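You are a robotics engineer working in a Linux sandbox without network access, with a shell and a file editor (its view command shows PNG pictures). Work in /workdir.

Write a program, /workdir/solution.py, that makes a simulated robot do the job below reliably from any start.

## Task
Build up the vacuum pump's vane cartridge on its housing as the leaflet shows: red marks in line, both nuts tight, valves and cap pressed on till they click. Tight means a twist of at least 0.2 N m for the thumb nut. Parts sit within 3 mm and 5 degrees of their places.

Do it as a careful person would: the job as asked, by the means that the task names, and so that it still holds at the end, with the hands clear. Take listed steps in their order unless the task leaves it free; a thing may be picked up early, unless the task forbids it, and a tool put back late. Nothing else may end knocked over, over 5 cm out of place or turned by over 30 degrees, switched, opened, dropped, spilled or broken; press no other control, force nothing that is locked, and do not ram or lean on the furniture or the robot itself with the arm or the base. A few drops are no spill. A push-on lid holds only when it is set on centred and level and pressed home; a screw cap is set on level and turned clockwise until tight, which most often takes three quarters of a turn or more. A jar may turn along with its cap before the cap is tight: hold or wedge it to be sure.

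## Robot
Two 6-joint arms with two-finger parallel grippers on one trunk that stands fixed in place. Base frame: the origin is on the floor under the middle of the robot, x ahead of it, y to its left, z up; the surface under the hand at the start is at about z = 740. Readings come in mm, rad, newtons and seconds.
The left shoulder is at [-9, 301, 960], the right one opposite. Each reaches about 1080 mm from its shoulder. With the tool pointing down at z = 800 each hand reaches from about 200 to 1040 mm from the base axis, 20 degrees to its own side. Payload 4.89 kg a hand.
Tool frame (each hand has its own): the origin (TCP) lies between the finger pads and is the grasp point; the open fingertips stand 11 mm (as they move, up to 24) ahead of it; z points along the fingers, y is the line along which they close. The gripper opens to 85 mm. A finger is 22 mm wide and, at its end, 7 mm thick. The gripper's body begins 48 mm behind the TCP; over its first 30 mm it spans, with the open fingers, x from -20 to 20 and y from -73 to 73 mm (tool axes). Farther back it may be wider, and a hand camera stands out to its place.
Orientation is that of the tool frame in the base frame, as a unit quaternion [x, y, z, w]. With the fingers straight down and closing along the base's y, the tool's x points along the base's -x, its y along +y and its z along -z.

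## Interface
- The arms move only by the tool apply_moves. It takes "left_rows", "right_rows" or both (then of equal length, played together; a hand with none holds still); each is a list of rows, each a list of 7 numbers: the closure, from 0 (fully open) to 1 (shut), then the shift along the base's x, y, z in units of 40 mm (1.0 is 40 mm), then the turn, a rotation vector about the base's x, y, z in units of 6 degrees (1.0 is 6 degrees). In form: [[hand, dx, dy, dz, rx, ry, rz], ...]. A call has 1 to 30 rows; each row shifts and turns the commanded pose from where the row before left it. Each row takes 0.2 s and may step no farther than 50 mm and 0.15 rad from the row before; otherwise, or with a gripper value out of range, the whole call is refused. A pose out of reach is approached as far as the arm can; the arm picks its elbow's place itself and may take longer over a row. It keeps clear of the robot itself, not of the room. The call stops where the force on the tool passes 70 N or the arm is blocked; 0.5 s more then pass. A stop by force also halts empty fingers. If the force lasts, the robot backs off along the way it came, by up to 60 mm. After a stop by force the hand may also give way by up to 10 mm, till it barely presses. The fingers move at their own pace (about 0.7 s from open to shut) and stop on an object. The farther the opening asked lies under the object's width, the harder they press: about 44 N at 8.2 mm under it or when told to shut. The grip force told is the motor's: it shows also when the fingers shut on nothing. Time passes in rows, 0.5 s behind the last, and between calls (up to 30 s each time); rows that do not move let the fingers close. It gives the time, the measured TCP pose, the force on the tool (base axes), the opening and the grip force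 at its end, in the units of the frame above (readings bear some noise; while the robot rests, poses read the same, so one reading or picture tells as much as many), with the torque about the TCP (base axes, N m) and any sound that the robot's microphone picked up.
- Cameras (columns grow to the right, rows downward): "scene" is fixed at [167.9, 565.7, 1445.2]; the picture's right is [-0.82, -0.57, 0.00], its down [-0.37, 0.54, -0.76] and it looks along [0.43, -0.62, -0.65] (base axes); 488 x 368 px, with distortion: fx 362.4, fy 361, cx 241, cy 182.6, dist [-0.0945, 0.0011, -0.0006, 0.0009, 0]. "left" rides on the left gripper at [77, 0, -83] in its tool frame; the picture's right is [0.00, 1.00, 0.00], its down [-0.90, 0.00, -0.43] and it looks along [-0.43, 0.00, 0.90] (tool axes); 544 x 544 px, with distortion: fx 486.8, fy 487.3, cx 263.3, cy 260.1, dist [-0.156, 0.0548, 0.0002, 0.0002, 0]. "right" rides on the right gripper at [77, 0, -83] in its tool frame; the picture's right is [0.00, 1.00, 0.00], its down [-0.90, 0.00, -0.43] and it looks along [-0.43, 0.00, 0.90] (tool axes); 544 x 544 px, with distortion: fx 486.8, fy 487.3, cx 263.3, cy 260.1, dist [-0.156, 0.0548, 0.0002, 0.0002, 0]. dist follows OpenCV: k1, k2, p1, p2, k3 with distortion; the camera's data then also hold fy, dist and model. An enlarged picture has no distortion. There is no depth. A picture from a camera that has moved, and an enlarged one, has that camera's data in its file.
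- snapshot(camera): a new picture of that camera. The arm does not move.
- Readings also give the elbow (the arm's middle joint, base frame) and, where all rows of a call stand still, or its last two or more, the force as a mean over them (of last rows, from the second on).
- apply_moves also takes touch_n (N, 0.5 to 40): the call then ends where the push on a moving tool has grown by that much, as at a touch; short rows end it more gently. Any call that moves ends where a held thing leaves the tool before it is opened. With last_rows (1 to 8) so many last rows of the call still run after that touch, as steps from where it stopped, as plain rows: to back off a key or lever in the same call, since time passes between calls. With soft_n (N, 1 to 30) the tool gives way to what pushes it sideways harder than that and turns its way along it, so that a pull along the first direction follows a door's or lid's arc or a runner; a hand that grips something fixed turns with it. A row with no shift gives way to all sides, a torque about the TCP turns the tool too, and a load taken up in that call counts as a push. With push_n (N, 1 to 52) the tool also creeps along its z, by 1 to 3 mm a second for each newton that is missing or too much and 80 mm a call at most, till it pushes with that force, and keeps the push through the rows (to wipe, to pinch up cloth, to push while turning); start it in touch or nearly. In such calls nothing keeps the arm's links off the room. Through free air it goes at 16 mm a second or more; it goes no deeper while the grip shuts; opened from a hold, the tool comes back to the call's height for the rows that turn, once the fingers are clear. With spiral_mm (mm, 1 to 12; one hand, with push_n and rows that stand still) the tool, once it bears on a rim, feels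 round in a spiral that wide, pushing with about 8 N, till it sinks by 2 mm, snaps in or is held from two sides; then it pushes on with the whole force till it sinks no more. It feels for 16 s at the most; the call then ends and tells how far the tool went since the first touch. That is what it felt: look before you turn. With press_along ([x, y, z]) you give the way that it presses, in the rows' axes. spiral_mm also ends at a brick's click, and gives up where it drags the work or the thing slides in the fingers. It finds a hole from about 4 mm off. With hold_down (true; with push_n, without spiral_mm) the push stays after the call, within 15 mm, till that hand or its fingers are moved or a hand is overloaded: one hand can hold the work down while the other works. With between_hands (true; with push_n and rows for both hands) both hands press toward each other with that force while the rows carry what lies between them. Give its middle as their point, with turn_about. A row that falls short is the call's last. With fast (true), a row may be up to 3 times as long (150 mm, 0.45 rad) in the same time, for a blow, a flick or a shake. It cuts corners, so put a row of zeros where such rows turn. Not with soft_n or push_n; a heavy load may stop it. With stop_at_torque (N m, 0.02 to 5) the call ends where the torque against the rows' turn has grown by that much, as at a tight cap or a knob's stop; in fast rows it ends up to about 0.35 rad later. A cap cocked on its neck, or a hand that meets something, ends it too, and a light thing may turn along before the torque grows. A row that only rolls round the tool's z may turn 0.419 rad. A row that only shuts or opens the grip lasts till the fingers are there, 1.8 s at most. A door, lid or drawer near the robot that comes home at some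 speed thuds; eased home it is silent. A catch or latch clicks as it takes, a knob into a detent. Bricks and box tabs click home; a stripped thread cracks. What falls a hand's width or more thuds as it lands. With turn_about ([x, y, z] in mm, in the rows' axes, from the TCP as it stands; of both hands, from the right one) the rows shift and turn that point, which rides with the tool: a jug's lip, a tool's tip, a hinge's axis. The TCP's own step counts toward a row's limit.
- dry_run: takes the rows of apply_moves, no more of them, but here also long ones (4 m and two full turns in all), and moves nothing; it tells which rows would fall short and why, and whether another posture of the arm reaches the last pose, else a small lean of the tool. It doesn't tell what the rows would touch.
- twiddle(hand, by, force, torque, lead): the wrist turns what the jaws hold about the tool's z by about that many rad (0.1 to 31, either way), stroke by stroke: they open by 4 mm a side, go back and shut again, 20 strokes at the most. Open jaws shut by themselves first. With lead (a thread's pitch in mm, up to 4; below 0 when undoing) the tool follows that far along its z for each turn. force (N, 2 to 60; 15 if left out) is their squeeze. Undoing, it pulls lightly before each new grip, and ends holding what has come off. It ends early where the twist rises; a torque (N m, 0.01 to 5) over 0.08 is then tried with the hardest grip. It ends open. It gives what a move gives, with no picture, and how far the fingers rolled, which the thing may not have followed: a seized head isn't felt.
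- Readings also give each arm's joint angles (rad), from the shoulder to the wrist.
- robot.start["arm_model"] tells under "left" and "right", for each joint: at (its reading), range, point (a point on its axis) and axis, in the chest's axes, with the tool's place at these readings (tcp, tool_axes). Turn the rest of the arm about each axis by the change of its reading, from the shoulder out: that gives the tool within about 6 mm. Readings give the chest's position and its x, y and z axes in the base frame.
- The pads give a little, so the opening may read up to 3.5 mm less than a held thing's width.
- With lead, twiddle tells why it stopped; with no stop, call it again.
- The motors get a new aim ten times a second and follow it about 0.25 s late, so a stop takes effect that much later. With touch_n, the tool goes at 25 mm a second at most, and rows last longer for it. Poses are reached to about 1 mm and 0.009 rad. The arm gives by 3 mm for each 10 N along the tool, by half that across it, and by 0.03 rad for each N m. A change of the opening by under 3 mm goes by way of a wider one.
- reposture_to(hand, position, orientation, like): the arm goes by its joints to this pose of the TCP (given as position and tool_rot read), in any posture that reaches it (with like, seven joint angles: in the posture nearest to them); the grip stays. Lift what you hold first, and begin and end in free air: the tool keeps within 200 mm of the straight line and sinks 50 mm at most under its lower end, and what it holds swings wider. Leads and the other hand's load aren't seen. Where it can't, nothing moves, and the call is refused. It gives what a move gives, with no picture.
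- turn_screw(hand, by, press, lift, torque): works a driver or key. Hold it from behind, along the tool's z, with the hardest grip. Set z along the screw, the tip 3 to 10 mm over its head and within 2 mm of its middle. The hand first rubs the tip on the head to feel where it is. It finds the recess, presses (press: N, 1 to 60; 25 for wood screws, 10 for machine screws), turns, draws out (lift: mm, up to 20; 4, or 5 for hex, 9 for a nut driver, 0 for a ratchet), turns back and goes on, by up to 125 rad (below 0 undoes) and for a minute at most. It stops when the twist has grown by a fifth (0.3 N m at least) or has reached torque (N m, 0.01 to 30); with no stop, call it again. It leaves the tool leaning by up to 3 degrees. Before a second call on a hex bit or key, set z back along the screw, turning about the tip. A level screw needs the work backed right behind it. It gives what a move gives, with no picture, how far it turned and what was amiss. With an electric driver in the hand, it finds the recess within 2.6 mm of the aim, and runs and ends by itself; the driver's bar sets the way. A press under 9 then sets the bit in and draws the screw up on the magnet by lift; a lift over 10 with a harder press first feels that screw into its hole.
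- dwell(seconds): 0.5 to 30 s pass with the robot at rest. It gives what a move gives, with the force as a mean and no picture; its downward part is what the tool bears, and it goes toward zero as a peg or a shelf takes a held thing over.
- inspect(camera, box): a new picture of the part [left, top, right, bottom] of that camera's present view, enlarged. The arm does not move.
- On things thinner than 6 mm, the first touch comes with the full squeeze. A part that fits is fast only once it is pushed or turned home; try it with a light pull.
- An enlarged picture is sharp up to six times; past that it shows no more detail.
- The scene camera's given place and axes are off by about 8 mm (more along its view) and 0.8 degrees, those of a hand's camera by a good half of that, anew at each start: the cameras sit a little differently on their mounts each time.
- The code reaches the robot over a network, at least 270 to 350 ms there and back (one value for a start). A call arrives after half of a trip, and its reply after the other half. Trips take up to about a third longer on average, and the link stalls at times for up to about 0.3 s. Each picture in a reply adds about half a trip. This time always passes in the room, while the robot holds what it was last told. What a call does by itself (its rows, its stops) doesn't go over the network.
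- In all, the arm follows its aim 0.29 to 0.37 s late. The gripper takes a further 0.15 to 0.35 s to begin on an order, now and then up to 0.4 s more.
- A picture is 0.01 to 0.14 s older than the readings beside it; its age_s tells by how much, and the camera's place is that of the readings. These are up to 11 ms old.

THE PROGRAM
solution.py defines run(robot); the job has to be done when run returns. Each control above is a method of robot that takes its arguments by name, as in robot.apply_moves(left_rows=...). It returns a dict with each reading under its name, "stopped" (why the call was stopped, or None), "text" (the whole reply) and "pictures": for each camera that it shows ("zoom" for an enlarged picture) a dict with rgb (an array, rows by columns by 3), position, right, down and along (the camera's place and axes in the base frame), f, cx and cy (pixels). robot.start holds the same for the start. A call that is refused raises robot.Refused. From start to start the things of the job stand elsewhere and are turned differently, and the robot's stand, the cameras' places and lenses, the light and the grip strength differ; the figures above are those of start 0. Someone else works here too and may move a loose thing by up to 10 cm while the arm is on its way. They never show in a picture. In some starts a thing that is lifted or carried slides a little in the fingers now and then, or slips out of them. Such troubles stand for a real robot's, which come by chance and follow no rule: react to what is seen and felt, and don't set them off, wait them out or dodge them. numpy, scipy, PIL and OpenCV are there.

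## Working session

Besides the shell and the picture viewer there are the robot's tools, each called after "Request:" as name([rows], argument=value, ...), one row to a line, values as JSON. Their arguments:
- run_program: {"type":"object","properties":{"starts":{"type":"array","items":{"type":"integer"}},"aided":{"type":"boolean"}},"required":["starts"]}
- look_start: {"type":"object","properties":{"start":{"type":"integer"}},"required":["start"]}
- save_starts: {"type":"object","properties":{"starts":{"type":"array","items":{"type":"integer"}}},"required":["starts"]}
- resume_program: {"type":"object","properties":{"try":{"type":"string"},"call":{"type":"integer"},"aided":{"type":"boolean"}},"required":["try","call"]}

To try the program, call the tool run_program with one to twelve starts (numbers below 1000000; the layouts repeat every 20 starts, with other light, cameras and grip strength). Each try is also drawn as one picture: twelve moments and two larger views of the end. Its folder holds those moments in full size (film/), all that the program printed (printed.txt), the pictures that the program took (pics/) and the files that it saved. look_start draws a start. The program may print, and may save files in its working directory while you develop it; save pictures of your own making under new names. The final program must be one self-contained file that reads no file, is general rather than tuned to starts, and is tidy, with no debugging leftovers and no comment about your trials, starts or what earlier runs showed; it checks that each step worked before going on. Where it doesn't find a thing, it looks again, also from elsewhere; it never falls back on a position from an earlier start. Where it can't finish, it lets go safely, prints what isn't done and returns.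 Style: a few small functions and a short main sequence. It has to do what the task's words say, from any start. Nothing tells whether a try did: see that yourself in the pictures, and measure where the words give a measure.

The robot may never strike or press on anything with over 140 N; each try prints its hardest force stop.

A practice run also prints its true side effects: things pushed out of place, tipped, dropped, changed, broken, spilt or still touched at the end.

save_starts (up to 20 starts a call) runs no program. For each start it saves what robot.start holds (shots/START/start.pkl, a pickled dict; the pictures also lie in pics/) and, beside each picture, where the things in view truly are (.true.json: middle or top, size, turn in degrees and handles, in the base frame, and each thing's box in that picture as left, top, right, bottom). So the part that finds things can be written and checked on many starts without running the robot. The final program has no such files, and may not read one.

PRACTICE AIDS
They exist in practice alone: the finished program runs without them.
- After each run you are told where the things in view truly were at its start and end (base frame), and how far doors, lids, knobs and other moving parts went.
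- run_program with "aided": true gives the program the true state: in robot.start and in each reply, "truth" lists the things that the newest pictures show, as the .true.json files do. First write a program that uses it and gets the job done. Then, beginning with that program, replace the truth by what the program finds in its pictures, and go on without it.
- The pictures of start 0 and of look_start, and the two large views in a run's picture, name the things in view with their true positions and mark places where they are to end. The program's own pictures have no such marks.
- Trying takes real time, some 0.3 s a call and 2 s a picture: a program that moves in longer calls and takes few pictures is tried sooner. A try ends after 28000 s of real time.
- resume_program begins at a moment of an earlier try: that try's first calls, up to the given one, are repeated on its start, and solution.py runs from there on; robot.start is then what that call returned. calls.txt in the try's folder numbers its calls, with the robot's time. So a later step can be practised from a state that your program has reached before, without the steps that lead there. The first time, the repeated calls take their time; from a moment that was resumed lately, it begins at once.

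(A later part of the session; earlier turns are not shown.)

```bash
cd /workdir && cat src/c_bench.py && cat src/e_plan.py
```

```text
# ---------------------------------------------------------------- the bench

FAMILIES = [[SHORT_STATOR, TALL_STATOR, MIDDLE_PLATE, COVER], [TALL_ROTOR, SHORT_ROTOR],
            [NUT], [CAP], [SEAL], [VALVE], [TALL_VANE], [COLLAR], [SHORT_VANE]]
LEAFLET_HALF_WIDTH, LEAFLET_LENGTH, LEAFLET_LEAN = 209.0, 320.0, 60.0


def wood_at(views, points):
    """Which points of the bench any picture shows as bare wood."""
    return np.any([(lookup(view.colours["wood"], view.project(points)) > 0)
                   & (apply(inverse(view.pose), points)[..., 2] > 50) for view in views], axis=0)


def find_leaflet(views, floor):
    """The leaflet's foot: the edge of the wide gap in the wood behind the housing."""
    cells = np.dstack([*np.mgrid[-600:600:2.0, 0:400:2.0], np.zeros((600, 200))])
    wood = wood_at(views, apply(floor, cells))
    feet = np.mgrid[-220:220:3.0, 70:220:2.0].reshape(2, -1).T

    def bare(yaw, margin):
        half = LEAFLET_HALF_WIDTH + margin
        border = [(x, -margin, 0) for x in np.linspace(-200, 200, 40)]
        border += [(side * half, y, 0) for side in (-1, 1) for y in range(10, 130, 10)]
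        index = np.int32((feet[:, None] + apply(pose(yaw=yaw), border)[:, :2] + [600, 0]) / 2)
        return wood[index[..., 0], index[..., 1].clip(0, 199)].mean(1)

    yaws = np.arange(-15, 15.1, 1.0)
    scores = np.array([bare(yaw, 2) + bare(yaw, 7) - bare(yaw, -2) - bare(yaw, -7) for yaw in yaws])
    turn, foot = np.unravel_index(scores.argmax(), scores.shape)
    paper = floor @ pose(*feet[foot], yaw=yaws[turn], roll=LEAFLET_LEAN)
    return Solid(paper @ pose(0, LEAFLET_LENGTH / 2, -200), (LEAFLET_HALF_WIDTH, LEAFLET_LENGTH / 2, 0.5, 200))


def find_walls(views, z):
    """The walls stand where the wood ends, ahead of the robot and to its right."""
    cells = np.dstack([*np.mgrid[200:1400:4.0, -900:600:4.0], np.full((300, 375), z)])
    wood = wood_at(views, cells)
    back, right = cells[wood.sum(1) > 25, 0, 0].max(), cells[0, wood.sum(0) > 25, 1].min()
    return [Solid(pose(back + 100, 0, z), (100, 2000, 1, 2000)), Solid(pose(0, right - 100, z), (2000, 100, 1, 2000))]


class Bench:
    """What is known of the bench: its fixtures, the loose parts, other things and what is built."""

    def __init__(self, housing, views):
        self.housing, self.z = housing, housing[2, 3] - HOUSING_HEIGHT
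        self.floor = housing @ pose(z=-HOUSING_HEIGHT)
        self.flange = Solid(self.floor, (64, 44, 3, FLANGE_HEIGHT))
        self.leaflet, self.walls = find_leaflet(views, self.floor), find_walls(views, self.z)
        self.rack = self.find_rack(views)
        self.built = [Solid(self.floor, (*PLATE, HOUSING_HEIGHT))]
        self.rotor = np.eye(4)  # how the top rotor sits in the housing's frame
        self.parts, self.clutter = self.pins(), []
        self.upset = set()      # the kinds that may have fallen over
        self.doubts, self.bumps = [], []  # sightings that did not hold, and what the fingers have met

    def find_rack(self, views):
        racks = []
        for view in sorted(views, key=lambda view: -view.colours["steel"][:360].sum()):
            racks = strongest(racks + detect(view, [RACK], self.z, self.open_pixels(view, [self.leaflet])))
            if racks and racks[0].score > 0.7:
                break
        if not racks:
            raise Trouble("the rack is not in sight")
        return racks[0]

    def pins(self):
        return [Part(DOWEL, self.rack.pose @ pose(x, y, SLEEVE_TOP - SLEEVE_DEPTH), 1.0, SLEEVE_DEPTH) for x, y in SLEEVES]

    def empty_sleeves(self):
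        return [pin for pin in self.pins() if not any(overlap(pin, part) for part in self.parts_of(DOWEL))]

    def parts_of(self, kind):
        return [part for part in self.parts if part.kind.upright is kind]

    def sure(self, but=None):
        """The loose parts that have been seen well."""
        return [part for part in self.parts if part is not but and part.score > 0.6]

    def top(self):
        """The topmost plate of the stack."""
        return [solid for solid in self.built if solid.size[:3] == PLATE][-1]

    def add(self, part):
        self.built.append(part)
        if part.kind is COVER:
            self.built += [post(part.pose, 0, 0, 8.6, 17), *[post(part.pose, x, y, 3, 18.3) for x, y in NIPPLES]]

    def fixtures(self):
        """All that stands fast but the flange and the walls."""
        floor, rack = self.floor, self.rack.pose
        return [self.leaflet, self.rack, Solid(rack, (97, 11, 1, 6)), *[post(rack, x, y, 7, SLEEVE_TOP) for x, y in SLEEVES],
                Solid(self.housing, (5.1, 3.5, 1, SHAFT_TOP)), *[post(self.housing, x, y, 3, STUD_TOP) for x, y in STUDS],
                *[post(floor, x, y, 5.5, FLANGE_HEIGHT + 5) for x in (-56, 56) for y in (-36, 36)], *self.built]

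    def obstacles(self, but=None):
        loose = [thing for thing in self.parts + self.clutter if but is None or not overlap(thing, but)]
        return [*self.fixtures(), self.flange, *self.walls, *loose, *self.bumps]

    def around(self, part):
        """What the hand has to keep clear of as it takes a part."""
        if part.tilted:
            return [*self.obstacles(but=part), Solid(raised(self.floor, -1), (2000, 2000, 1, 0))]
        return standing_out(self.obstacles(but=part), part.pose[2, 3] + part.sunk)

    def free_spots(self, kind, but=None):
        """The most open spot in front of the housing on each side, in the housing's frame."""
        solids, best = self.obstacles(but), []
        for side in (1, -1):
            spots = np.array([(side * x, y, 0) for x in range(0, 250, 15) for y in range(-300, -90, 15)], float)
            room = np.min([distance_outside(solid.size, apply(inverse(solid.pose) @ self.floor, spots))
                           for solid in solids], axis=0) - kind.size[0]
            worths = np.minimum(room, 70) - 0.03 * np.linalg.norm(spots, axis=1)
            best.append((worths.max(), *spots[worths.argmax(), :2]))
        return [(x, y) for _, x, y in sorted(best, reverse=True)]

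    def open_pixels(self, view, solids):
        """The pixels near bare wood that these solids do not cover."""
        reach = 45 * view.pixels_per_mm(view.on_plane(view.centre[None], self.z)[0])
        near = cv2.distanceTransform(np.uint8(~view.colours["wood"]), cv2.DIST_L2, 3) < reach
        return near & view.clear & ~silhouettes(view, solids + self.walls, self.z, 2)

    def in_view(self, view, thing):
        return (apply(inverse(view.pose), thing.pose[:3, 3])[2] > 50
                and view.share(view.clear, surround(thing, 0, min(thing.size[3], 24))) > 0.9)

    def visible(self, part, tool):
        """The share of a part that the camera sees past other things from a tool pose."""
        points = np.vstack([surround(part, -1, z, 8) for z in (part.sunk + 2, part.size[3])])
        rays = points + np.linspace(0.02, 1, 40)[:, None, None] * ((tool @ MOUNT)[:3, 3] - points)
        room = np.min([distance_from(solid, rays).min(0) for solid in self.obstacles(but=part)], axis=0)
        local = apply(inverse(tool @ MOUNT), points)
        return np.mean((room > 0) & (abs(local[:, :2]).max(1) < 0.5 * local[:, 2]))

    def doubted(self, kind, spot):
        """Whether a close look has twice failed to show a kind at a spot."""
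        return sum(other is kind.upright and np.linalg.norm((at - spot)[:2]) < 12 for other, at in self.doubts) > 1

    def forget(self, part, doubt=False):
        self.parts = [other for other in self.parts if other is not part]
        if doubt:
            self.doubts.append((part.kind.upright, part.middle))

    def keep(self, found, certain=False):
        found = [part for part in found if certain or not self.doubted(part.kind, part.middle)]
        self.parts = strongest(found + [part for part in self.parts if part.score > 0.25])

    def observe(self, view, wanted):
        """Bring the loose things up to date with one picture."""
        perched = [part for part in self.parts if part.pose[2, 3] > self.z + 5]
        free = self.open_pixels(view, [*self.fixtures(), self.flange, *perched])
        for part in self.parts:
            if self.in_view(view, part) and view.share(free, surround(part, -1, part.size[3])) > 0.8:
                part.score *= 0.85 * (view.share(view.colours["wood"], surround(part, -1, part.size[3])) < 0.5)
        found = []
        for family in FAMILIES:
            kinds = [kind for kind in family if kind in wanted]
            new = detect(view, kinds, self.z, free) if kinds else []
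            if family[0].colour != "black":
                free &= ~silhouettes(view, new, self.z, 1.5)
            found += [part for part in new if not any(overlap(part, solid) for solid in (self.flange, self.rack))]
        self.keep(found + self.racked_vanes(view) * (TALL_VANE in wanted))
        self.note_clutter(view, free)

    def racked_vanes(self, view):
        slots = [Part(TALL_VANE, self.rack.pose @ pose(x, y, RACK_HEIGHT - SLOT_DEPTH), 0.9, SLOT_DEPTH) for x, y in SLOTS]
        return [vane for vane in slots if self.in_view(view, vane)
                and view.share(view.colours["brown"], np.vstack([surround(vane, -1.5, z) for z in (12, 21)])) > 0.2]

    def racked_pins(self, view):
        return [pin for pin in self.empty_sleeves() if refind(view, DOWEL.above(48), pin.pose, 3).score > 0.42]

    def note_clutter(self, view, free):
        """Keep as an obstacle whatever else lies on the wood."""
        scale = view.pixels_per_mm(view.on_plane(view.centre[None], self.z)[0])
        rest = free & ~view.colours["wood"] & ~silhouettes(view, [*self.fixtures(), self.flange, *self.parts], self.z, 5)
        rest = cv2.morphologyEx(np.uint8(rest), cv2.MORPH_OPEN, np.ones((int(3 * scale) + 1,) * 2))
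        self.clutter = [thing for thing in self.clutter if not self.in_view(view, thing)]
        for contour in cv2.findContours(rest, cv2.RETR_EXTERNAL, cv2.CHAIN_APPROX_SIMPLE)[0]:
            (x, y), (length, width), yaw = cv2.minAreaRect(np.float32(view.on_plane(contour[:, 0], self.z)[:, :2]))
            thing = Solid(pose(x, y, self.z, yaw), (length / 2, width / 2, 1, min(60, 1.5 * min(length, width))))
            if (max(length, width) < 120 and x > self.housing[0, 3] - 430
                    and view.share(view.colours["wood"], surround(thing, 4, 0)) > 0.6):
                self.clutter.append(thing)

    def evidence(self, view, kind, but=None):
        """How much each pixel of a picture speaks for a lost part or, below 0, against it."""
        loose, fixed = self.sure(but), [*self.fixtures(), self.flange]
        red_marks = post(self.floor, 0, -PLATE[1], 7, top_of(self.top()) - self.z)
        alike = [self.leaflet, *self.walls, *loose, red_marks, *[part for part in self.built if part.size[:3] != PLATE]]
        alike += [thing for thing in self.clutter if min(thing.size[:2]) > kind.size[0] + 12]
        alike += {"steel": fixed, "black": fixed, "blue": [self.flange, self.built[0]]}.get(kind.colour, [])
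        shows = cv2.morphologyEx(np.uint8(view.colours[kind.colour]), cv2.MORPH_CLOSE, np.ones((5, 5))) > 0
        bare = view.colours["wood"] & ~silhouettes(view, fixed + loose, self.z, 1)
        return np.float32(np.where(shows & ~silhouettes(view, alike, self.z, 2), 1, -0.4 * bare))

    def clues(self, view, kind):
        """The spots where a picture shows a patch of a part's colour that nothing known accounts for."""
        patches = cv2.morphologyEx(np.uint8(self.evidence(view, kind) > 0), cv2.MORPH_OPEN, np.ones((3, 3)))
        _, _, stats, pixels = cv2.connectedComponentsWithStats(patches)
        supports, found = [self.flange, self.rack, self.top()], []
        for area, pixel in zip(stats[1:, cv2.CC_STAT_AREA], pixels[1:]):
            ray = view.on_plane(np.tile(pixel, (24, 1)), self.z + np.arange(120, 0, -5)[:, None])
            hits = np.min([distance_from(support, ray - 5 * UP) for support in supports], axis=0) < 0
            spot = ray[hits.argmax() if hits.any() else -1]
            share = area / view.pixels_per_mm(spot) ** 2 / (2 * kind.size[0] * kind.height)
            if 0.1 < share < 6 and spot[1] < 380 and spot[0] > self.housing[0, 3] - 440 and not self.doubted(kind, spot):
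                found.append((abs(np.log(share)), spot))
        return [spot for _, spot in sorted(found, key=lambda entry: entry[0])[:4]]

    def ground(self, spot, but=None):
        """A function that gives the height of the bench, or of what stands on it, under points near a spot."""
        corner = spot[:2] - 150
        cells = np.dstack([*np.mgrid[:300, :300][::-1], np.zeros((300, 300))]) + [*corner, 0]
        heights = np.full((300, 300), self.z, np.float32)
        for solid in [*self.fixtures(), self.flange, *self.sure(but)]:
            if leaning(solid.pose) < 4 and distance_from(solid, spot) < 150:
                covered = distance_outside(solid.size, apply(inverse(solid.pose), cells)) < -1.5
                heights[covered] = heights[covered].clip(top_of(solid))
        return lambda points: cv2.remap(heights, np.float32(points[..., :2] - corner), None, cv2.INTER_NEAREST,
                                        borderMode=cv2.BORDER_REPLICATE)

    def make_out(self, views, kind, spot, radius, but=None):
        """The best match for a part near a spot, however it may lie there."""
        evidence = [self.evidence(view, kind, but) for view in views]
        return find_fallen(views, evidence, kind, spot, radius, self.ground(spot, but))

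    def search_top(self, view, support, kinds):
        """Look for small parts that rest on the flange, the rack or the stack."""
        z = top_of(support)
        layer = Solid(raised(support.pose, support.size[3]), (*support.size[:3], 16))
        free = view.clear & silhouettes(view, [layer], z, 6) & ~silhouettes(view, standing_out(self.fixtures(), z), z, 0)
        self.keep([part for kind in kinds if kind.size[1] < 20 for part in detect(view, [kind], z, free, 12)
                   if part.score > 0.56 and distance_from(support, raised(part.pose, -9)[:3, 3]) < -1.5])

    def watch_rotor(self, view, housing):
        """Note how the top rotor sits, as long as it is in sight."""
        rotors = [part for part in self.built if isinstance(part, Part) and part.kind in (TALL_ROTOR, SHORT_ROTOR)]
        if rotors and top_of(rotors[-1]) > top_of(self.top()) - 2:
            seat = housing @ inverse(self.housing) @ rotors[-1].pose
            seen = fit([view], rotors[-1].kind.above(12), seat, (0.4, 0.4, 0, 0, 0, 4), 1.5)
            self.rotor = inverse(seat) @ seen.pose if seen.score > 0.4 else np.eye(4)


# ---------------------------------------------------------------- planning grips

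BODY = np.array([(100.0, 0, -87), (-55, 0, -86), (48, 0, -190), (-48, 0, -190)])


@dataclass(eq=False)
class Step:
    """A place for a part, in the housing's frame."""
    kind: Kind
    x: float
    y: float
    z: float
    gates: tuple          # the heights at which the part meets something that guides it
    surface: float = None  # the height that the fingertips must stay over
    finish: str = ""
    period: float = None  # the turn after which the part is right again; 0 for any turn
    gap: float = 5.0      # how far the fingers open to let go

    def __post_init__(self):
        self.surface = self.z if self.surface is None else self.surface
        self.period = self.kind.period if self.period is None else self.period


def box_points(xs, ys, zs, spacing):
    """Points on the leading face and the two x faces of a box in the tool's frame."""
    x, y, z = (np.linspace(*ends, int(abs(ends[1] - ends[0]) / step) + 2)
               for ends, step in ((xs, spacing), (ys, spacing), (zs, 2 * spacing)))
    return np.vstack([np.stack(np.meshgrid(*axes), -1).reshape(-1, 3) for axes in ((x, y, zs[:1]), (xs, y, z))])


@lru_cache(maxsize=30)
def hand_points(held, opened):
    """The room that the hand takes as its fingers go from one opening to a wider one."""
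    tip, inner, outer = tip_ahead(held), held / 2, opened / 2
    spread = 65 + 12 * opened / FULL_OPENING
    finger = np.vstack([box_points((-11, 11), (inner, outer + 7), (tip, tip - 7), 3),
                        box_points((-11, 11), (inner, outer + 12.5), (tip - 6, tip - 41), 4),
                        box_points((-15, 15), (inner, outer + 33), (tip - 41, tip - 60), 4),
                        box_points((-17.5, 17.5), (min(inner, 9), spread), (tip - 63, -51), 5),
                        box_points((-20, 20), (0, spread), (-51, -106), 5)])
    barrel = [outline(r, r, r, 20)[0] + z * UP for r, z in ((38, -106), (45, -140), (48, -190))]
    return np.vstack([finger, finger * [1, -1, 1], *barrel, box_points((40, 100), (-18, 18), (-87, -125), 5),
                      box_points((-55, -30), (-18, 18), (-86, -125), 5)])


def clearances(arm, tools, points, solids):
    """How much room the hand and the forearm's end have at some poses near one another, up to 6 mm."""
    points, joints = np.array([apply(tool, points) for tool in tools]), np.array([arm.joints(tool) for tool in tools])
    room, lowest, span = np.full(len(tools), 6.0), points[..., 2].min(0), 150 + 3 * max(map(leaning, tools))
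    for solid in solids:
        room = np.minimum(room, distance_from(solid, joints).min(1) - 62)
        if distance_from(solid, apply(tools[0], -20 * UP)) < span:
            room = np.minimum(room, distance_from(solid, points[:, lowest < top_of(solid) + 6]).min(1, initial=6.0))
    return room


def headroom(arm, tool, points, solids):
    """How far over a pose the hand has room enough to move fast."""
    heights = np.arange(0, 130, 10)
    rooms = clearances(arm, [raised(tool, height) for height in heights], points, solids)
    return heights[np.argmax(rooms >= min(4.5, rooms.max() - 1))]


def standing_out(solids, z):
    """The solids that rise over a surface which the hand is not going to pass."""
    return [solid for solid in solids if top_of(solid) > z + 1]


def in_reach(arm, tool):
    """Whether the arm gets to a pose from above, with its wrist and the hand's body off the bench."""
    lowest = min(apply(tool, BODY)[:, 2].min(), arm.joints(tool)[:, 2].min() - 62)
    return (lowest > arm.housing[2, 3] - HOUSING_HEIGHT + 10
            and arm.reaches(tool) and arm.reaches(raised(tool, max(0, 890 - tool[2, 3]))))


@dataclass(eq=False)
class Grip:
    """A way to hold a part: its pose in the tool's frame, its width, and the opening round it."""
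    kind: Kind
    pose: np.ndarray
    width: float
    opened: float
    turned: "Grip" = None  # the same grip on the part as it is set down, if it is turned on the way

    @property
    def carried(self):
        return self.turned or self

    def tool(self, place):
        return place @ inverse(self.pose)

    def points(self, gap):
        return hand_points(max(0, self.width - 2), self.width + gap)

    def fits(self, width):
        """Whether fingers that stand so wide hold the part; gripped askew, it may swing to its narrow way."""
        return max(1.5, min(self.width, 2 * self.kind.size[1]) - 4) < width < self.width + 2

    def lift(self, depth):
        """How far over its seat the part is let go, if that lies so deep under a surface."""
        tips = apply(inverse(self.pose), [(x, 0, tip_ahead(self.width)) for x in (-11, 11)])
        return max(0.0, depth + 0.8 - tips[:, 2].min())

    def contact(self):
        """How much of the part's axis lies between the pads."""
        kind = self.kind.upright
        axis = apply(self.pose @ self.kind.turn, np.outer(np.arange(kind.neck + 1.5, kind.height - 1, 0.25), UP))
        return 0.25 * np.sum((abs(axis[:, 0]) < 11) & (abs(axis[:, 2] - tip_ahead(self.width) + 15) < 15))


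def grip_of(kind, yaw, shift, gap, lean, bite):
    a, b, r, height = kind.size
    width = 2 * (r + (a - r) * abs(np.sin(np.radians(yaw))) + (b - r) * abs(np.cos(np.radians(yaw)))) * (bite > 0)
    lowest = (1.2 if height > 6 else 0.3) + 11 * np.sin(np.radians(abs(lean)))
    tips = pose(yaw=yaw) @ pose(shift, 0, max(height - bite, lowest), pitch=lean)
    return Grip(kind, inverse(tips @ DOWN @ pose(z=-tip_ahead(max(0, width - 2)))), width, width + gap)


def plain_grips(kind, exact):
    """Batches of like grips that keep a part as it rests, with their costs; exact ones stand upright."""
    a, b, r, _ = kind.size
    reach = 7 if r == b else 9 if a < 20 else 18 if exact else 36
    shifts = [0] if kind is NUT and exact else np.linspace(-reach, reach, 19 if exact else 7)
    skews = [0] if exact or a > 20 else [0, 90] if b > 2 else [0, 90, 15, -15, 75, 105, 60, 120]
    ways = [range(0, 360, 15)] if r == b else [(skew, skew + 180) for skew in skews]
    if kind.round and r < b:
        shifts = [0]
    leans = [0] if exact or kind.height < 6 else [0, -12, 12, -22, 22, -30, 30]
    bites = [kind.bite] if exact or kind.righted else [kind.bite, 4.0]
    styles = [(1.8 * abs(shift) / reach + 0.1 * abs(lean) + 0.25 * (13 - gap) + 2 * (bite < kind.bite)
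               + 3 * (yaws[0] % 90 > 0), yaws, (shift, gap, lean, bite))
              for yaws in ways for shift in shifts for gap in (13, 8, 5) for lean in leans for bite in bites]
    for cost, yaws, style in sorted(styles, key=lambda style: style[0]):
        yield cost, [grip_of(kind, yaw, *style) for yaw in yaws]


def turning_grip(kind, side, shift, gap, lean):
    """A grip that leans toward the end that is to come up, with the camera on one side or the other."""
    grip = grip_of(kind, 90 - 90 * side, side * shift, gap, side * lean, kind.bite)
    return replace(grip, turned=replace(grip, kind=kind.righted, pose=grip.pose @ kind.turn @ inverse(kind.righted.turn)))


def turning_grips(kind):
    """Batches of like grips that give a fallen part a quarter turn, with their costs."""
    styles, drop = [], 0.7 if kind.upright in (TALL_VANE, SHORT_VANE) else 7
    for lean in (35, 42, 49, 55, 61):
        grips = {shift: turning_grip(kind, 1, shift, 0, lean) for shift in np.arange(-12, kind.size[0] + 15, 0.5)}
        worths = {shift: min(grip.contact(), 8) - 0.5 * grip.turned.lift(0) + 0.01 * shift
                  for shift, grip in grips.items() if grip.contact() > 2 and grip.turned.lift(0) < drop}
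        if worths:
            shift = max(worths, key=worths.get)
            styles += [(0.25 * (13 - gap) + 0.05 * abs(lean - 45) + 0.4 * (8.6 - worths[shift]), side, shift, gap, lean)
                       for side in (1, -1) for gap in (13, 8, 5)]
    for cost, *style in sorted(styles):
        grip = turning_grip(kind, *style)
        yield cost, [replace(grip, pose=grip.pose @ pose(yaw=spin)) for spin in np.arange(0, 360, kind.period or 15)]


def best_setting(arm, grip, step, seat, solids):
    """Of the ways round that a held part may go to its seat, the roomiest: its room and pose."""
    seats = [seat @ pose(yaw=turn) for turn in np.arange(0, 360, step.period or 10)]
    tools = {k: grip.tool(raised(seat, grip.lift(step.surface - step.z))) for k, seat in enumerate(seats)}
    tools = {k: tool for k, tool in tools.items() if in_reach(arm, tool)}
    if not tools:
        return -np.inf, None
    solids = standing_out(solids, seat[2, 3] + step.surface - step.z)
    room = clearances(arm, list(tools.values()), grip.points(step.gap), solids)
    best = np.argmax(np.minimum(room, 3) - [0.004 * abs(arm.twist(tool)) for tool in tools.values()])
    return room[best], seats[list(tools)[best]]


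def best_grip(arm, part, batches, bench, step, seat):
    """The roomiest grip on a part that has room at the part's next seat too."""
    best, best_worth, settings = None, -np.inf, {}
    near, solids = bench.around(part), bench.obstacles(but=part)
    for cost, grips in batches:
        if 10 - cost < best_worth + 0.5:
            break
        grips = [grip for grip in grips if in_reach(arm, grip.tool(part.pose)) and grip.lift(part.sunk) < 0.6]
        if not grips:
            continue
        tools = [grip.tool(part.pose) for grip in grips]
        rooms = clearances(arm, tools, grips[0].points(grips[0].opened - grips[0].width), near)
        for grip, tool, room in zip(grips, tools, rooms):
            key = tuple(np.round(grip.carried.pose[:3, 0 if step.period else 2:], 2).flat)
            if room > 1.2 and key not in settings:
                settings[key] = best_setting(arm, grip.carried, step, seat, solids)[0]
            if room > 1.2 and settings[key] > 0.2:
                worth = min(room, 5) + 2 * min(settings[key], 2.5) - cost - 0.004 * abs(arm.twist(tool))
                if worth > best_worth:
                    best, best_worth = grip, worth
    return best


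def best_drag(arm, part, solids):
    """Where shut fingertips can bear on a part, and the shift that slides it into the open."""
    solids, border = standing_out(solids, part.pose[2, 3] - rise(part)), surround(part, -1, 0.5)
    level = pose(*apply(part.pose, part.size[3] * UP) - part.size[3] * UP, heading(part.pose))
    shifts = 45 * outline(1, 1, 1, 24)[1]
    paths = border + shifts[:, None, None] * np.linspace(0, 1, 7)[:, None, None]
    room = np.min([distance_outside(solid.size, apply(inverse(solid.pose), paths)).min(2) for solid in solids], axis=0)
    worths = np.minimum(room[:, -1], 70) + 20 * np.minimum(room.min(1) - room[0, 0], 0) - 0.2 * shifts[:, 0]
    spots = product(*(np.linspace(-1, 1, count) * max(half - 9, 5) for half, count in zip(part.size, (7, 5))))
    tools = (grip_of(part.kind, yaw, 0, 0, lean, 0).tool(level @ pose(*spot, 11 * np.sin(np.radians(abs(lean)))))
             for lean, spot, yaw in product((0, 15, -15), sorted(spots, key=np.linalg.norm), range(0, 360, 15)))
    tools = list(islice((tool for tool in tools if in_reach(arm, tool)
                         and clearances(arm, [tool], hand_points(0, 0), solids)[0] > 1), 40))
    for shift in shifts[np.argsort(-worths)[:4]] if tools else ():
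        rooms = np.min([clearances(arm, [nudged(tool, share * shift) for tool in tools], hand_points(0, 0), solids)
                        for share in (0, 0.5, 1)], axis=0)
        best = np.argmax(np.minimum(rooms, 3) - [0.15 * apart(tool, part.pose) for tool in tools])
        if rooms[best] > 1:
            return tools[best], shift
    return None
```

```bash
cd /workdir && cat src/b_vision.py
```

```text
# ---------------------------------------------------------------- pictures

BROWNNESS = np.array([0.22, -1, 0])  # of warmth, greenness and lightness: what shade does not change


def lookup(image, pixels):
    """An image's values at rows of pixels."""
    if image.dtype == bool:
        return cv2.remap(image.view(np.uint8), np.float32(pixels), None, cv2.INTER_NEAREST)
    return cv2.remap(image, np.float32(pixels), None, cv2.INTER_LINEAR)


@lru_cache(maxsize=5)
def smoothed(view):
    return cv2.GaussianBlur(np.sqrt(view.rgb.astype(np.float32) + 2), (0, 0), 0.8)


@lru_cache(maxsize=3)
def edge_field(view):
    """The edges' direction as a doubled angle, of length near 1 on an edge."""
    dx, dy = (cv2.Sobel(smoothed(view), cv2.CV_32F, i, 1 - i, scale=1 / 8) for i in (1, 0))
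    xx, yy, xy = (cv2.transform(first * second, np.ones((1, 3))) for first, second in ((dx, dx), (dy, dy), (dx, dy)))
    return np.dstack([xx - yy, 2 * xy]) / (xx + yy + 0.08)[..., None]


class View:
    """One picture of a hand camera, without distortion, placed by that camera's calibration."""

    def __init__(self, picture, camera):
        self.camera, self.rgb = camera, picture["rgb"]
        self.given_f, self.centre = picture["f"], np.array([picture["cx"], picture["cy"]])
        if "dist" in picture:
            lens = np.array([[picture["f"], 0, picture["cx"]], [0, picture["fy"], picture["cy"]], [0, 0, 1]])
            pinhole = lens.copy()
            pinhole[1, 1] = picture["f"]
            self.rgb = cv2.undistort(self.rgb, lens, np.array(picture["dist"], float), None, pinhole)
        place = pose(*picture["position"])
        place[:3, :3] = Rotation.from_matrix(np.c_[picture["right"], picture["down"], picture["along"]]).as_matrix()
        self.given = place @ inverse(MOUNT)  # the tool's pose as the picture tells it

    @property
    def tool(self):
        return nudged(self.given, -self.camera.offset[:3] - self.given[:3, :3] @ self.camera.offset[3:])

    @property
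    def pose(self):
        return self.tool @ MOUNT @ self.camera.error

    @property
    def f(self):
        return self.given_f * self.camera.scale

    def project(self, points):
        local = apply(inverse(self.pose), points)
        return local[..., :2] / local[..., 2:] * self.f + self.centre

    def on_plane(self, pixels, z):
        place = self.pose
        rays = np.c_[(pixels - self.centre) / self.f, np.ones(len(pixels))] @ place[:3, :3].T
        return place[:3, 3] + rays * (z - place[2, 3]) / rays[:, 2:]

    def pixels_per_mm(self, point):
        return self.f / apply(inverse(self.pose), point)[2]

    def share(self, mask, points):
        """The share of these points that falls on the mask."""
        return lookup(mask, self.project(points)[None]).mean()

    @cached_property
    def clear(self):
        """The pixels that neither the border nor the open fingers cover."""
        mask = np.zeros(self.rgb.shape[:2], np.uint8)
        mask[3:-3, 3:-3] = 1
        for side in (-1, 1):
            finger = [(x, side * y, z) for x in (-15, 15) for y in (38, 65) for z in (-35, 15)]
            corners = self.project(apply(self.tool, finger)).astype(np.int32)
            cv2.fillConvexPoly(mask, cv2.convexHull(corners), 0)
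        return mask > 0

    def lightness(self, pixels):
        return np.log(lookup(smoothed(self), pixels) ** 2 + 4).mean(-1)

    @cached_property
    def colours(self):
        """Masks of the parts' colours, judged against the bench's wood round about."""
        r, g, b = cv2.split(np.log(cv2.GaussianBlur(self.rgb.astype(np.float32), (0, 0), 0.7) + 6))
        tones = np.dstack([r - b, g - (r + b) / 2, (r + g + b) / 3])  # warmth, greenness, lightness
        if self.camera.wood is None:
            seen = tones[self.clear]
            self.camera.wood = np.median(seen[seen[:, 0] > np.percentile(seen[:, 0], 40)], axis=0)
        alike = (abs(tones[..., :2] - self.camera.wood[:2]) < [0.15, 0.05]).all(axis=2) & self.clear
        wood = mean = np.median(tones[alike], axis=0) if alike.sum() > 2000 else self.camera.wood
        for limit, spread in ((0.22, 8), (0.15, 3)):
            alike = (abs(tones - wood) < [limit, 0.07, 3 * limit]).all(axis=2) & ((tones - mean) @ BROWNNESS < 0.08)
            weight = cv2.erode(np.float32(alike), np.ones((7, 7)))[..., None]
            sums = cv2.resize(np.dstack([tones * weight, weight]), (68, 68), interpolation=cv2.INTER_AREA)
            sums = cv2.GaussianBlur(sums, (0, 0), spread) + np.float32(1e-3 * np.r_[mean, 1])
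            wood = cv2.resize(sums[..., :3] / sums[..., 3:], tones.shape[1::-1])
        warm, green, light = cv2.split(tones - wood)
        masks = {"green": (green > 0.15) & (warm < -0.05) & (light < 0.25),
                 "brass": (green > 0.07) & ((warm > 0.15) | ((light > 0.25) & (warm > -0.2))),
                 "red": (green < -0.14) & (warm > -0.1), "brown": (abs((tones - wood) @ BROWNNESS - 0.14) < 0.085) & (warm > 0.1),
                 "blue": (warm < -0.7) & (green < 0.1) & (light > -1.3),
                 "steel": (warm < -0.2) & (warm > -0.75) & (abs(green) < 0.16) & (light > -1.1),
                 "black": (light < -0.5) & (abs(green) < 0.14) & (warm < 0.2) & (warm > -0.75),
                 "wood": (abs(warm) < 0.18) & (abs(green) < 0.07) & (light > -0.55)}
        masks = {name: mask & self.clear for name, mask in masks.items()}
        wide = cv2.morphologyEx(masks["wood"].astype(np.uint8), cv2.MORPH_OPEN, np.ones((5, 5)))
        _, labels, stats, _ = cv2.connectedComponentsWithStats(wide)
        masks["wood"] = (wide > 0) & (stats[labels, cv2.CC_STAT_AREA] > 3000)
        return masks


MOUNT = pose(77, 0, -83, pitch=-25.5) @ pose(yaw=90)


class Camera:
    """What is learnt about a hand camera: its true mount and focal length, and the wood's colour."""

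    def __init__(self):
        self.error, self.scale, self.wood = np.eye(4), 1.0, None
        self.offset = np.zeros(6)  # of the pictures' places from the readings: in base axes, in tool axes
        self.sums = 0.1 * np.eye(6, 7)

    def view(self, picture, tool):
        """Take in a picture; each one adds to a least-squares fit of the offset."""
        view = View(picture, self)
        rows = np.c_[np.eye(3), tool[:3, :3], (view.given - tool)[:3, 3]]
        self.sums += rows[:, :6].T @ rows
        self.offset = np.linalg.solve(self.sums[:, :6], self.sums[:, 6])
        return view


# ---------------------------------------------------------------- fitting edge models

def showing(edges, eye):
    """Which samples show from the eye, or from each of several eyes."""
    first, second, crease = (eye @ edges[:, k].T > (edges[:, 0] * edges[:, k]).sum(1) for k in (2, 3, 4))
    return (first ^ second) | crease


def measure(view, edges, reach):
    """Look across each showing sample for the picture's edge.

    Gives the points, how their pixels move across the edge as they move, the edges' distances
    in pixels and their weights."""
    place = view.pose
    edges = edges[showing(edges, place[:3, 3])]
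    pixels = view.project(edges[:, 0])
    along = view.project(edges[:, 0] + 0.1 * edges[:, 1]) - pixels
    along /= np.linalg.norm(along, axis=1, keepdims=True)
    across = along[:, ::-1] * [-1, 1]
    steps = np.arange(-np.ceil(reach) - 1, np.ceil(reach) + 1.1, 0.5)
    profile = sum(lookup(smoothed(view), (pixels + k * along)[:, None] + across[:, None] * steps[:, None])
                  for k in (-1.2, 0, 1.2)) / 3
    slope, steps = np.linalg.norm(profile[:, 2:] - profile[:, :-2], axis=2), steps[1:-1]
    peaks = (slope[:, 1:-1] >= slope[:, :-2]) & (slope[:, 1:-1] >= slope[:, 2:])
    best = (peaks * np.sqrt(slope[:, 1:-1]) * np.exp(-(steps[1:-1] / reach) ** 2)).argmax(1)
    rows = np.arange(len(best))
    before, peak, after = (slope[rows, best + k] for k in range(3))
    gaps = steps[best + 1] + np.clip(0.25 * (before - after) / np.minimum(before - 2 * peak + after, -1e-6), -1, 1)
    inside = ((pixels > reach + 2) & (pixels < len(view.rgb) - reach - 3)).all(1)
    weights = np.clip((peak - 0.1) / 0.3, 0, 1) * peaks[rows, best] * inside
    depth = (edges[:, 0] - place[:3, 3]) @ place[:3, 2]
    gradient = np.c_[across * view.f, -(across * (pixels - view.centre)).sum(1)] @ place[:3, :3].T
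    return edges[:, 0], gradient / depth[:, None], gaps, weights


def solve(jacobian, gaps, weights, sigmas, done, spread):
    """A robust least-squares step; sigmas say how far each value may go from its first guess."""
    free = np.flatnonzero(sigmas)
    jacobian, stiffness, step = jacobian[:, free], np.asarray(sigmas, float)[free] ** -2, np.zeros(len(sigmas))
    for k in (3, 2, 1.5, 1, 1, 1):
        weighted = jacobian.T * (weights / (1 + ((gaps - jacobian @ step[free]) / (k * spread)) ** 2) ** 2)
        step[free] = np.linalg.solve(weighted @ jacobian + np.diag(stiffness), weighted @ gaps - stiffness * done[free])
    return step


def motion_jacobian(points, gradient, frame):
    """How the samples' pixels move with a shift along, and a turn about, the frame's axes."""
    return np.c_[gradient @ frame[:3, :3], np.radians(np.cross(points - frame[:3, 3], gradient)) @ frame[:3, :3]]


def fit(views, kind, guess, sigmas, reach, axes=np.eye(4), pivot=(0, 0, 0)):
    """Fit a part's pose to pictures; its score is the share of the model that lies on edges."""
    found, done, frame = guess, np.zeros(6), axes.copy()
    scale = views[0].pixels_per_mm(guess[:3, 3])
    near = max(1.0, 0.25 * scale)
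    for pixels in np.geomspace(max(reach * scale, 2 * near), 2 * near, 5):
        frame[:3, 3] = apply(found, pivot)
        points, gradient, gaps, weights = map(
            np.concatenate, zip(*[measure(view, moved(kind.edges, found), pixels) for view in views]))
        step = solve(motion_jacobian(points, gradient, frame), gaps, weights, sigmas, done, 0.4 * pixels)
        done += step
        found = nudged(frame, frame[:3, :3] @ step[:3], frame[:3, :3] @ step[3:]) @ inverse(frame) @ found
    hits = [weights * np.exp(-(gaps / near) ** 2)
            for _, _, gaps, weights in (measure(view, moved(kind.edges, found), 2 * near) for view in views)]
    return Part(kind, found, np.concatenate(hits).mean())


def matches(view, field, edges, spots, turns):
    """How well a model's edges run along the picture's when it stands at each of some spots.

    It is turned the same way at all of them, or in its own way at each."""
    place = view.pose
    shown = showing(edges, ((place[:3, 3] - spots)[:, None] @ turns)[:, 0])
    edges, shown = edges[shown.any(0)], shown[:, shown.any(0)]
    points, tangents = (np.float32(place[:3, :3].T @ turns) @ np.float32(edges[:, k].T) for k in (0, 1))
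    x, y, z = (points + np.float32(apply(inverse(place), spots))[..., None]).swapaxes(0, 1)
    x, y = x / z, y / z
    dx, dy = tangents[:, 0] - x * tangents[:, 2], tangents[:, 1] - y * tangents[:, 2]
    seen = lookup(field, np.dstack([v * float(view.f) + float(centre) for v, centre in zip((x, y), view.centre)]))
    match = (seen[..., 0] * (dy * dy - dx * dx) - seen[..., 1] * 2 * dx * dy) / (dx * dx + dy * dy + 1e-9)
    return (match * shown).sum(1) / shown.sum(1)


def blurred_edges(view, point, blur):
    """A picture's edge field, blurred by so many mm at a point."""
    return cv2.GaussianBlur(edge_field(view), (0, 0), max(0.6, blur * view.pixels_per_mm(point)))


def scan(view, edges, spots, yaws, step):
    """Try a model at all spots and yaws; gives each spot's best score and yaw."""
    field = blurred_edges(view, spots.mean(0), 0.4 * step)
    scores = [np.concatenate([matches(view, field, edges, some, pose(yaw=yaw)[None, :3, :3])
                              for some in np.array_split(spots, len(spots) // 1000 + 1)]) for yaw in yaws]
    return np.max(scores, axis=0), np.asarray(yaws)[np.argmax(scores, axis=0)]


def guesses(view, kind, mask, z, limit):
    """The likeliest poses of a kind that stands at height z with its top on the mask."""
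    a, b, r, height = kind.size
    step = np.clip(b / 7, 0.8, 3.5)
    scale = view.pixels_per_mm(view.on_plane(view.centre[None], z)[0])
    window, stride = int(max(3, 2 * b * scale)), max(1, int(step * scale))
    rows, columns = np.nonzero(cv2.blur(np.float32(mask), (window, window))[::stride, ::stride] > 0.27)
    if not 0 < len(rows) < 30000:
        return []
    spots = view.on_plane(np.c_[columns, rows] * stride, z + height) - height * UP
    edges, yaws = kind.edges, np.arange(0, 180, 12.0 if a < 20 else 4.0)
    if r == b:
        edges, yaws = prism(a, b, r, 0, height, 28), [0.0]
    elif b > 20:
        edges, yaws = rim(a, b, r, height, 36), np.arange(0, 180, 6.0)
    scores, yaws = scan(view, edges, spots, yaws, step)
    found = []
    while len(found) < limit and scores.max() > 0.22:
        best = scores.argmax()
        found.append(pose(*spots[best], yaw=yaws[best]))
        scores[np.linalg.norm(spots - spots[best], axis=1) < max(b, 4)] = 0
    return found


def settle_guess(view, kind, guess):
    """Fit a kind that stands flat near a rough pose, trying each way round that it may stand."""
    starts = [guess]
    if kind.period == 360:
        starts.append(guess @ pose(yaw=180))
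    elif kind.period and kind.size[2] == kind.size[1]:
        centre = fit([view], kind, guess, (3, 3, 0, 0, 0, 0), 2).pose[:3, 3]
        starts = [pose(*centre, yaw=scan(view, kind.edges, centre[None], np.arange(0, 180, 4.0), 1)[1][0])]
    sigmas = (3, 3, 0, 0, 0, 10 if kind.period else 0)
    reach = np.clip(kind.size[1] / 8, 1.2, 3)
    return max((fit([view], kind, start, sigmas, reach) for start in starts), key=lambda part: part.score)


def identify(view, family, guess):
    """Which of a family of look-alikes fits best where the first one was guessed."""
    top = view.project(apply(guess, family[0].height * UP))[None]
    starts = [view.on_plane(top, guess[2, 3] + kind.height)[0] - kind.height * UP for kind in family]
    return max((settle_guess(view, kind, pose(*start, yaw=heading(guess))) for kind, start in zip(family, starts)),
               key=lambda part: part.score)


def fringe(view, part, margin):
    """Pixels at a margin in mm round a part's silhouette, one for each direction."""
    pixels = view.project(np.vstack([surround(part, 0, z, 64) for z in (0, part.size[3])]))
    directions = outline(1, 1, 1, 24)[1][:, :2]
    reach = pixels @ directions.T
    scale = view.pixels_per_mm(part.pose[:3, 3])
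    weights = np.exp((reach - reach.max(0)) / (0.3 * scale))
    return ((weights / weights.sum(0)).T @ pixels + directions * margin * scale)[None]


def looks_right(view, part):
    """Whether a part is in full view, of its own colour and stands out from what is round it."""
    kind, colour = part.kind, view.colours[part.kind.colour]
    face = surround(part, -min(2.0, kind.size[1] * 0.6), kind.height - 0.5)
    if view.share(view.clear, surround(part, 0, kind.height)) < 0.85 or view.share(colour, face) < 0.5:
        return False
    if kind.colour == "steel":
        return True
    inside, outside = fringe(view, part, -1.2), fringe(view, part, 2.5)
    if lookup(colour, inside).mean() < (0.75 if kind.period else 0.5):
        return False
    if kind.colour == "black":
        contrast = view.lightness(outside) - view.lightness(inside)
        return np.percentile(contrast, 15 if kind.period else 45) > 0.15
    return lookup(colour, outside).mean() < 0.4


def silhouettes(view, solids, floor, grow):
    mask = np.zeros(view.rgb.shape[:2], np.uint8)
    for solid in solids:
        count = int(24 + solid.size[0])
        points = np.vstack([surround(solid, grow, z, count) for z in (0, solid.size[3] + grow)])
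        points[:, 2] = np.maximum(points[:, 2], floor)
        points = points[apply(inverse(view.pose), points)[:, 2] > 20]
        if len(points):
            cv2.fillConvexPoly(mask, cv2.convexHull(np.int32(view.project(points).round())), 1)
    return mask > 0


def detect(view, family, z, free, limit=5):
    """All parts of a family of look-alikes that stand at height z on the free pixels."""
    mask = view.colours[family[0].colour] & free
    found = [identify(view, family, guess) for guess in guesses(view, family[0], mask, z, limit)]
    return strongest([part for part in found if part.score > 0.42 and looks_right(view, part)
                      and view.share(free, np.vstack([surround(part, -1, z) for z in (1, part.size[3])])) > 0.6])


def strongest(parts):
    kept = []
    for part in sorted(parts, key=lambda part: -part.score):
        if not any(overlap(part, other) and not stacked(part, other) for other in kept):
            kept.append(part)
    return kept


def refind(view, kind, guess, radius, turn=0.0):
    """Find a part again that stands within some way of a guess."""
    step = np.clip(kind.size[1] / 12, 0.7, 1.5)
    span = np.arange(-radius, radius + step, step)
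    shifts = np.array([(x, y, 0) for x in span for y in span])
    edges = np.vstack([kind.edges, kind.all_round]) @ guess[:3, :3].T
    scores, yaws = scan(view, edges, guess[:3, 3] + shifts, np.arange(-turn, turn + 1, 2.0), step)
    best = np.argmax(scores - 0.08 * np.linalg.norm(shifts, axis=1) / radius)
    return fit([view], kind, nudged(guess, shifts[best], yaws[best] * UP), (3, 3, 0, 0, 0, 5 * bool(kind.period)), 1.5 * step)


def find_over(view, kind, seat, height):
    """Find a part by its top, at its seat or up to some height over it; a pin must show its shaft too."""
    depth = 9 if kind is DOWEL else 3
    spots = seat[:3, 3] + np.outer(np.arange(-1, height, 0.5), UP)
    scores, _ = scan(view, kind.above(kind.height - depth).edges, spots, [heading(seat)], 1)
    seated, proud = (fit([view], kind.above(kind.height - depth - up * (kind is DOWEL)), nudged(seat, up * UP),
                         (0.6, 0.6, 2, 0, 0, 2 if kind.period else 0), 1.3)
                     for up in (0, spots[scores.argmax(), 2] - seat[2, 3]))
    return proud if proud.score > seated.score + 0.1 else seated


def shows(view, part, seat, expected=False):
    """Whether a part's place on the stack has the look of that part; less will do where it is expected."""
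    kind = part.kind
    if kind.name == DOWEL.name:  # it has the cover's colour, but hides the dark of its hole
        hole, cover = (np.median(view.lightness(view.project(surround(Part(kind, seat), margin, z))[None]))
                       for margin, z in ((-1.9, 75), (3, 73.8)))
        say("hole", hole - cover)
        return hole > cover - (1.05 if expected else 0.9)
    if kind.name == SHORT_VANE.name:  # it shows in its dark slot only by the still darker lines along its sides
        across = np.array([[(x, y, kind.height) for y in np.linspace(-6, 6, 49)] for x in np.linspace(-2, 2, 9)])
        light = view.lightness(view.project(apply(part.pose, across)))
        near, far = np.median(light[:, :8]), np.median(light[:, -8:])
        say("slot", float(np.median(light.min(1)) - max(near, far)), float(near - far))
        return abs(near - far) < 0.2 and np.median(light.min(1)) < max(near, far) - (1.15 if expected else 1.35)
    face = surround(part, -min(2.0, kind.size[1] * 0.6), kind.height - 0.3)
    return kind.colour == "steel" or view.share(view.colours[kind.colour], face) > 0.25


def skin(kind, margin):
    """Points at a margin from the sides of a kind's body, in the kind's frame."""
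    body = Part(kind, np.eye(4)).body
    heights = np.linspace(1, body.size[3] - 1, int(body.size[3] / 8) + 2)
    return np.vstack([surround(body, margin - body.size[0] / 2 * (z < body.kind.neck), z, 8) for z in heights])


def resting(kind, tries, ground):
    """Origins and turns of a kind that is let down on the ground at rows of x, y, yaw, pitch and roll."""
    turns = Rotation.from_euler("ZYX", tries[:, 2:], degrees=True).as_matrix()
    origins = tries[:, :3] * [1, 1, 0] - turns[..., 2] * kind.height / 2
    points = skin(kind, 0) @ turns.swapaxes(1, 2) + origins[:, None]
    origins[:, 2] += (ground(points) - points[..., 2]).max(1)
    return origins, turns


def evolve(views, evidence, kind, spot, radius, ground):
    """Likely poses near a spot of a kind that may lean, from a search that narrows round by round."""
    chance, length, tilts = np.random.default_rng(0), max(kind.size[0], kind.height / 2, 12), np.array([1, not kind.round])
    count = int(500 * length)
    tries = np.c_[spot[:2] + chance.uniform(-radius, radius, (count, 2)), chance.uniform(0, 360, count),
                  chance.normal(0, 20, (count, 2)) * tilts * (chance.random((count, 1)) < 0.7)]
    for spread in np.geomspace(3, 0.3, 12):
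        origins, turns = resting(kind, tries, ground)
        inside = skin(kind, -1.3) @ turns.swapaxes(1, 2) + origins[:, None]
        scores = np.mean([lookup(signs, view.project(inside)).mean(1) for view, signs in zip(views, evidence)], axis=0)
        best = np.argsort(-scores)[:count // 4]
        scores = 0.15 * spread * scores[best] - 0.001 * np.hypot(*tries[best, 3:].T) + np.mean(
            [matches(view, blurred_edges(view, spot, 0.4 * spread), kind.all_round, origins[best], turns[best])
             for view in views], axis=0)
        best = best[np.argsort(-scores)[:50]]
        steps = chance.normal(0, spread, (550, 5)) * np.r_[0.6, 0.6, 50 / length, tilts * 70 / length]
        way = np.radians(np.tile(tries[best, 2], 11))
        steps[:, :2] += np.c_[np.cos(way), np.sin(way)] * chance.normal(0, spread * (kind.size[0] // 12), (550, 1))
        if spread < 1.4:
            yield pose(*origins[best[0]], *tries[best[0], 2:])
        tries = np.vstack([tries[best], np.tile(tries[best], (11, 1)) + steps])
        tries[:, 3:] = tries[:, 3:].clip(-48, 48)


def polish(views, kind, guess, ground):
    """A kind fitted to several pictures, leaning and level, each with how many edges it accounts for."""
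    shape, free = replace(kind, edges=kind.all_round), (3 * (not kind.round or not kind.righted), 3, 3)
    part = fit(views, shape, guess, (1, 1, 1, *free), 1, guess, kind.height / 2 * UP)
    level = pose(*part.middle[:2], ground(part.middle[None, None])[0, 0], heading(part.pose))
    for place, trust in ((part.pose, 0.85), (fit(views, shape, level, (1, 1, 0, 0, 0, 3), 1).pose, 1)):
        scores = np.array([fit([view], shape, place, (0.3, 0.3, 0.3, 0, 0, 0), 0.7).score for view in views])
        counts = [showing(shape.edges, apply(inverse(place), view.pose[:3, 3])).sum() for view in views]
        yield Part(kind, place, np.sort(scores)[-2:].mean()), (trust * scores - 0.3) @ counts


def find_fallen(views, evidence, kind, spot, radius, ground):
    """A part near a spot, or its look-alike, in whichever posture accounts for the most edges."""
    postures = [each for kind in (kind, *[COLLAR] * (kind is SHORT_VANE)) for each in (kind, *FALLEN.get(kind, []))]
    found = [entry for each in postures for guess in evolve(views, evidence, each, spot, radius, ground)
             for entry in polish(views, each, guess, ground)]
    say("postures", [(round(gain), round(float(p.score), 2), round(leaning(p.pose))) for p, gain in [max(found[k:k + 16], key=lambda e: e[1]) for k in range(0, len(found), 16)]])
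    part, gain = max(found, key=lambda entry: entry[1])
    inside = apply(part.pose, skin(part.kind, -1.3))
    coloured = max(view.share(view.colours[kind.colour], inside) for view in views)
    unknown = max(view.share(signs > 0, inside) for view, signs in zip(views, evidence))
    say("colour", [round(float(view.share(view.colours[kind.colour], inside)), 2) for view in views], unknown)
    if part.kind is kind and kind.size[0] > 15 and not part.tilted:
        part = settle_guess(views[len(views) // 2], kind, part.pose)
    possible = gain > 20 and coloured > 0.35 and (part.kind is not DOWEL or part.tilted)
    return replace(part, score=(part.score + 0.25 * unknown - 0.05) * possible)


def housings(view, bench):
    """What may be the housing: a steel plate of its pattern on a dark flange."""
    found = []
    dark = view.colours["black"] | view.colours["blue"]
    wide = cv2.morphologyEx(np.uint8(dark), cv2.MORPH_OPEN, np.ones((5, 5)))
    near = cv2.distanceTransform(1 - wide, cv2.DIST_L2, 3) < 40
    for guess in guesses(view, HOUSING, view.colours["steel"] & near, bench + HOUSING_HEIGHT, 4):
        part = max((fit([view], HOUSING, guess @ pose(yaw=yaw), (4, 4, 8, 0, 0, 10), 4) for yaw in (0, 180)),
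                   key=lambda part: part.score)
        part.score *= view.share(dark, surround(part, 10, FLANGE_HEIGHT - HOUSING_HEIGHT)) ** 0.5
        found.append(part)
    return found


def calibrate(views, housing):
    """Fit one camera's mount and focal length, and the housing's pose, to views of the housing."""
    camera, done = views[0].camera, np.zeros(11)
    sigmas = np.array([15, 15, 25, 1.5, 1.5, 1.5, 0.6, 30, 30, 30, 10])

    def sighted(view, depth):
        camera.error, camera.scale = pose(z=depth), 1.0
        return fit([view], HOUSING, refind(view, HOUSING, housing, 24, 2).pose, (5, 5, 8, 1, 1, 2), 3)

    depth = max((0, -12, 12, -24, 24), key=lambda depth: sighted(views[1], depth).score)
    seen = [sighted(view, depth).pose for view in views]
    for reach in (12, 8, 5, 4, 3, 3):
        blocks = []
        for view, own in zip(views, seen):
            points, gradient, gaps, weights = measure(view, moved(HOUSING.edges, own), reach)
            gaps += (gradient * (points - apply(housing @ inverse(own), points))).sum(1)
            depth = apply(inverse(view.pose), points)[:, 2]
            zoom = -0.01 * depth * (gradient @ view.pose[:3, 2])
            body = motion_jacobian(points, gradient, pose(*housing[:3, 3]))[:, [0, 1, 2, 5]]
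            blocks.append((np.c_[-motion_jacobian(points, gradient, view.pose), zoom, body], gaps, weights))
        jacobian, gaps, weights = map(np.concatenate, zip(*blocks))
        step = solve(jacobian, gaps, weights * 0.2, sigmas, done, 0.35 * reach)
        done += step
        camera.error = camera.error @ nudged(np.eye(4), step[:3], step[3:6])
        camera.scale *= 1 + step[6] / 100
        housing = nudged(housing, step[7:10], step[10] * UP)
        seen = [housing] * len(views)
    return fit(views, HOUSING, housing, np.zeros(6), 0)
```

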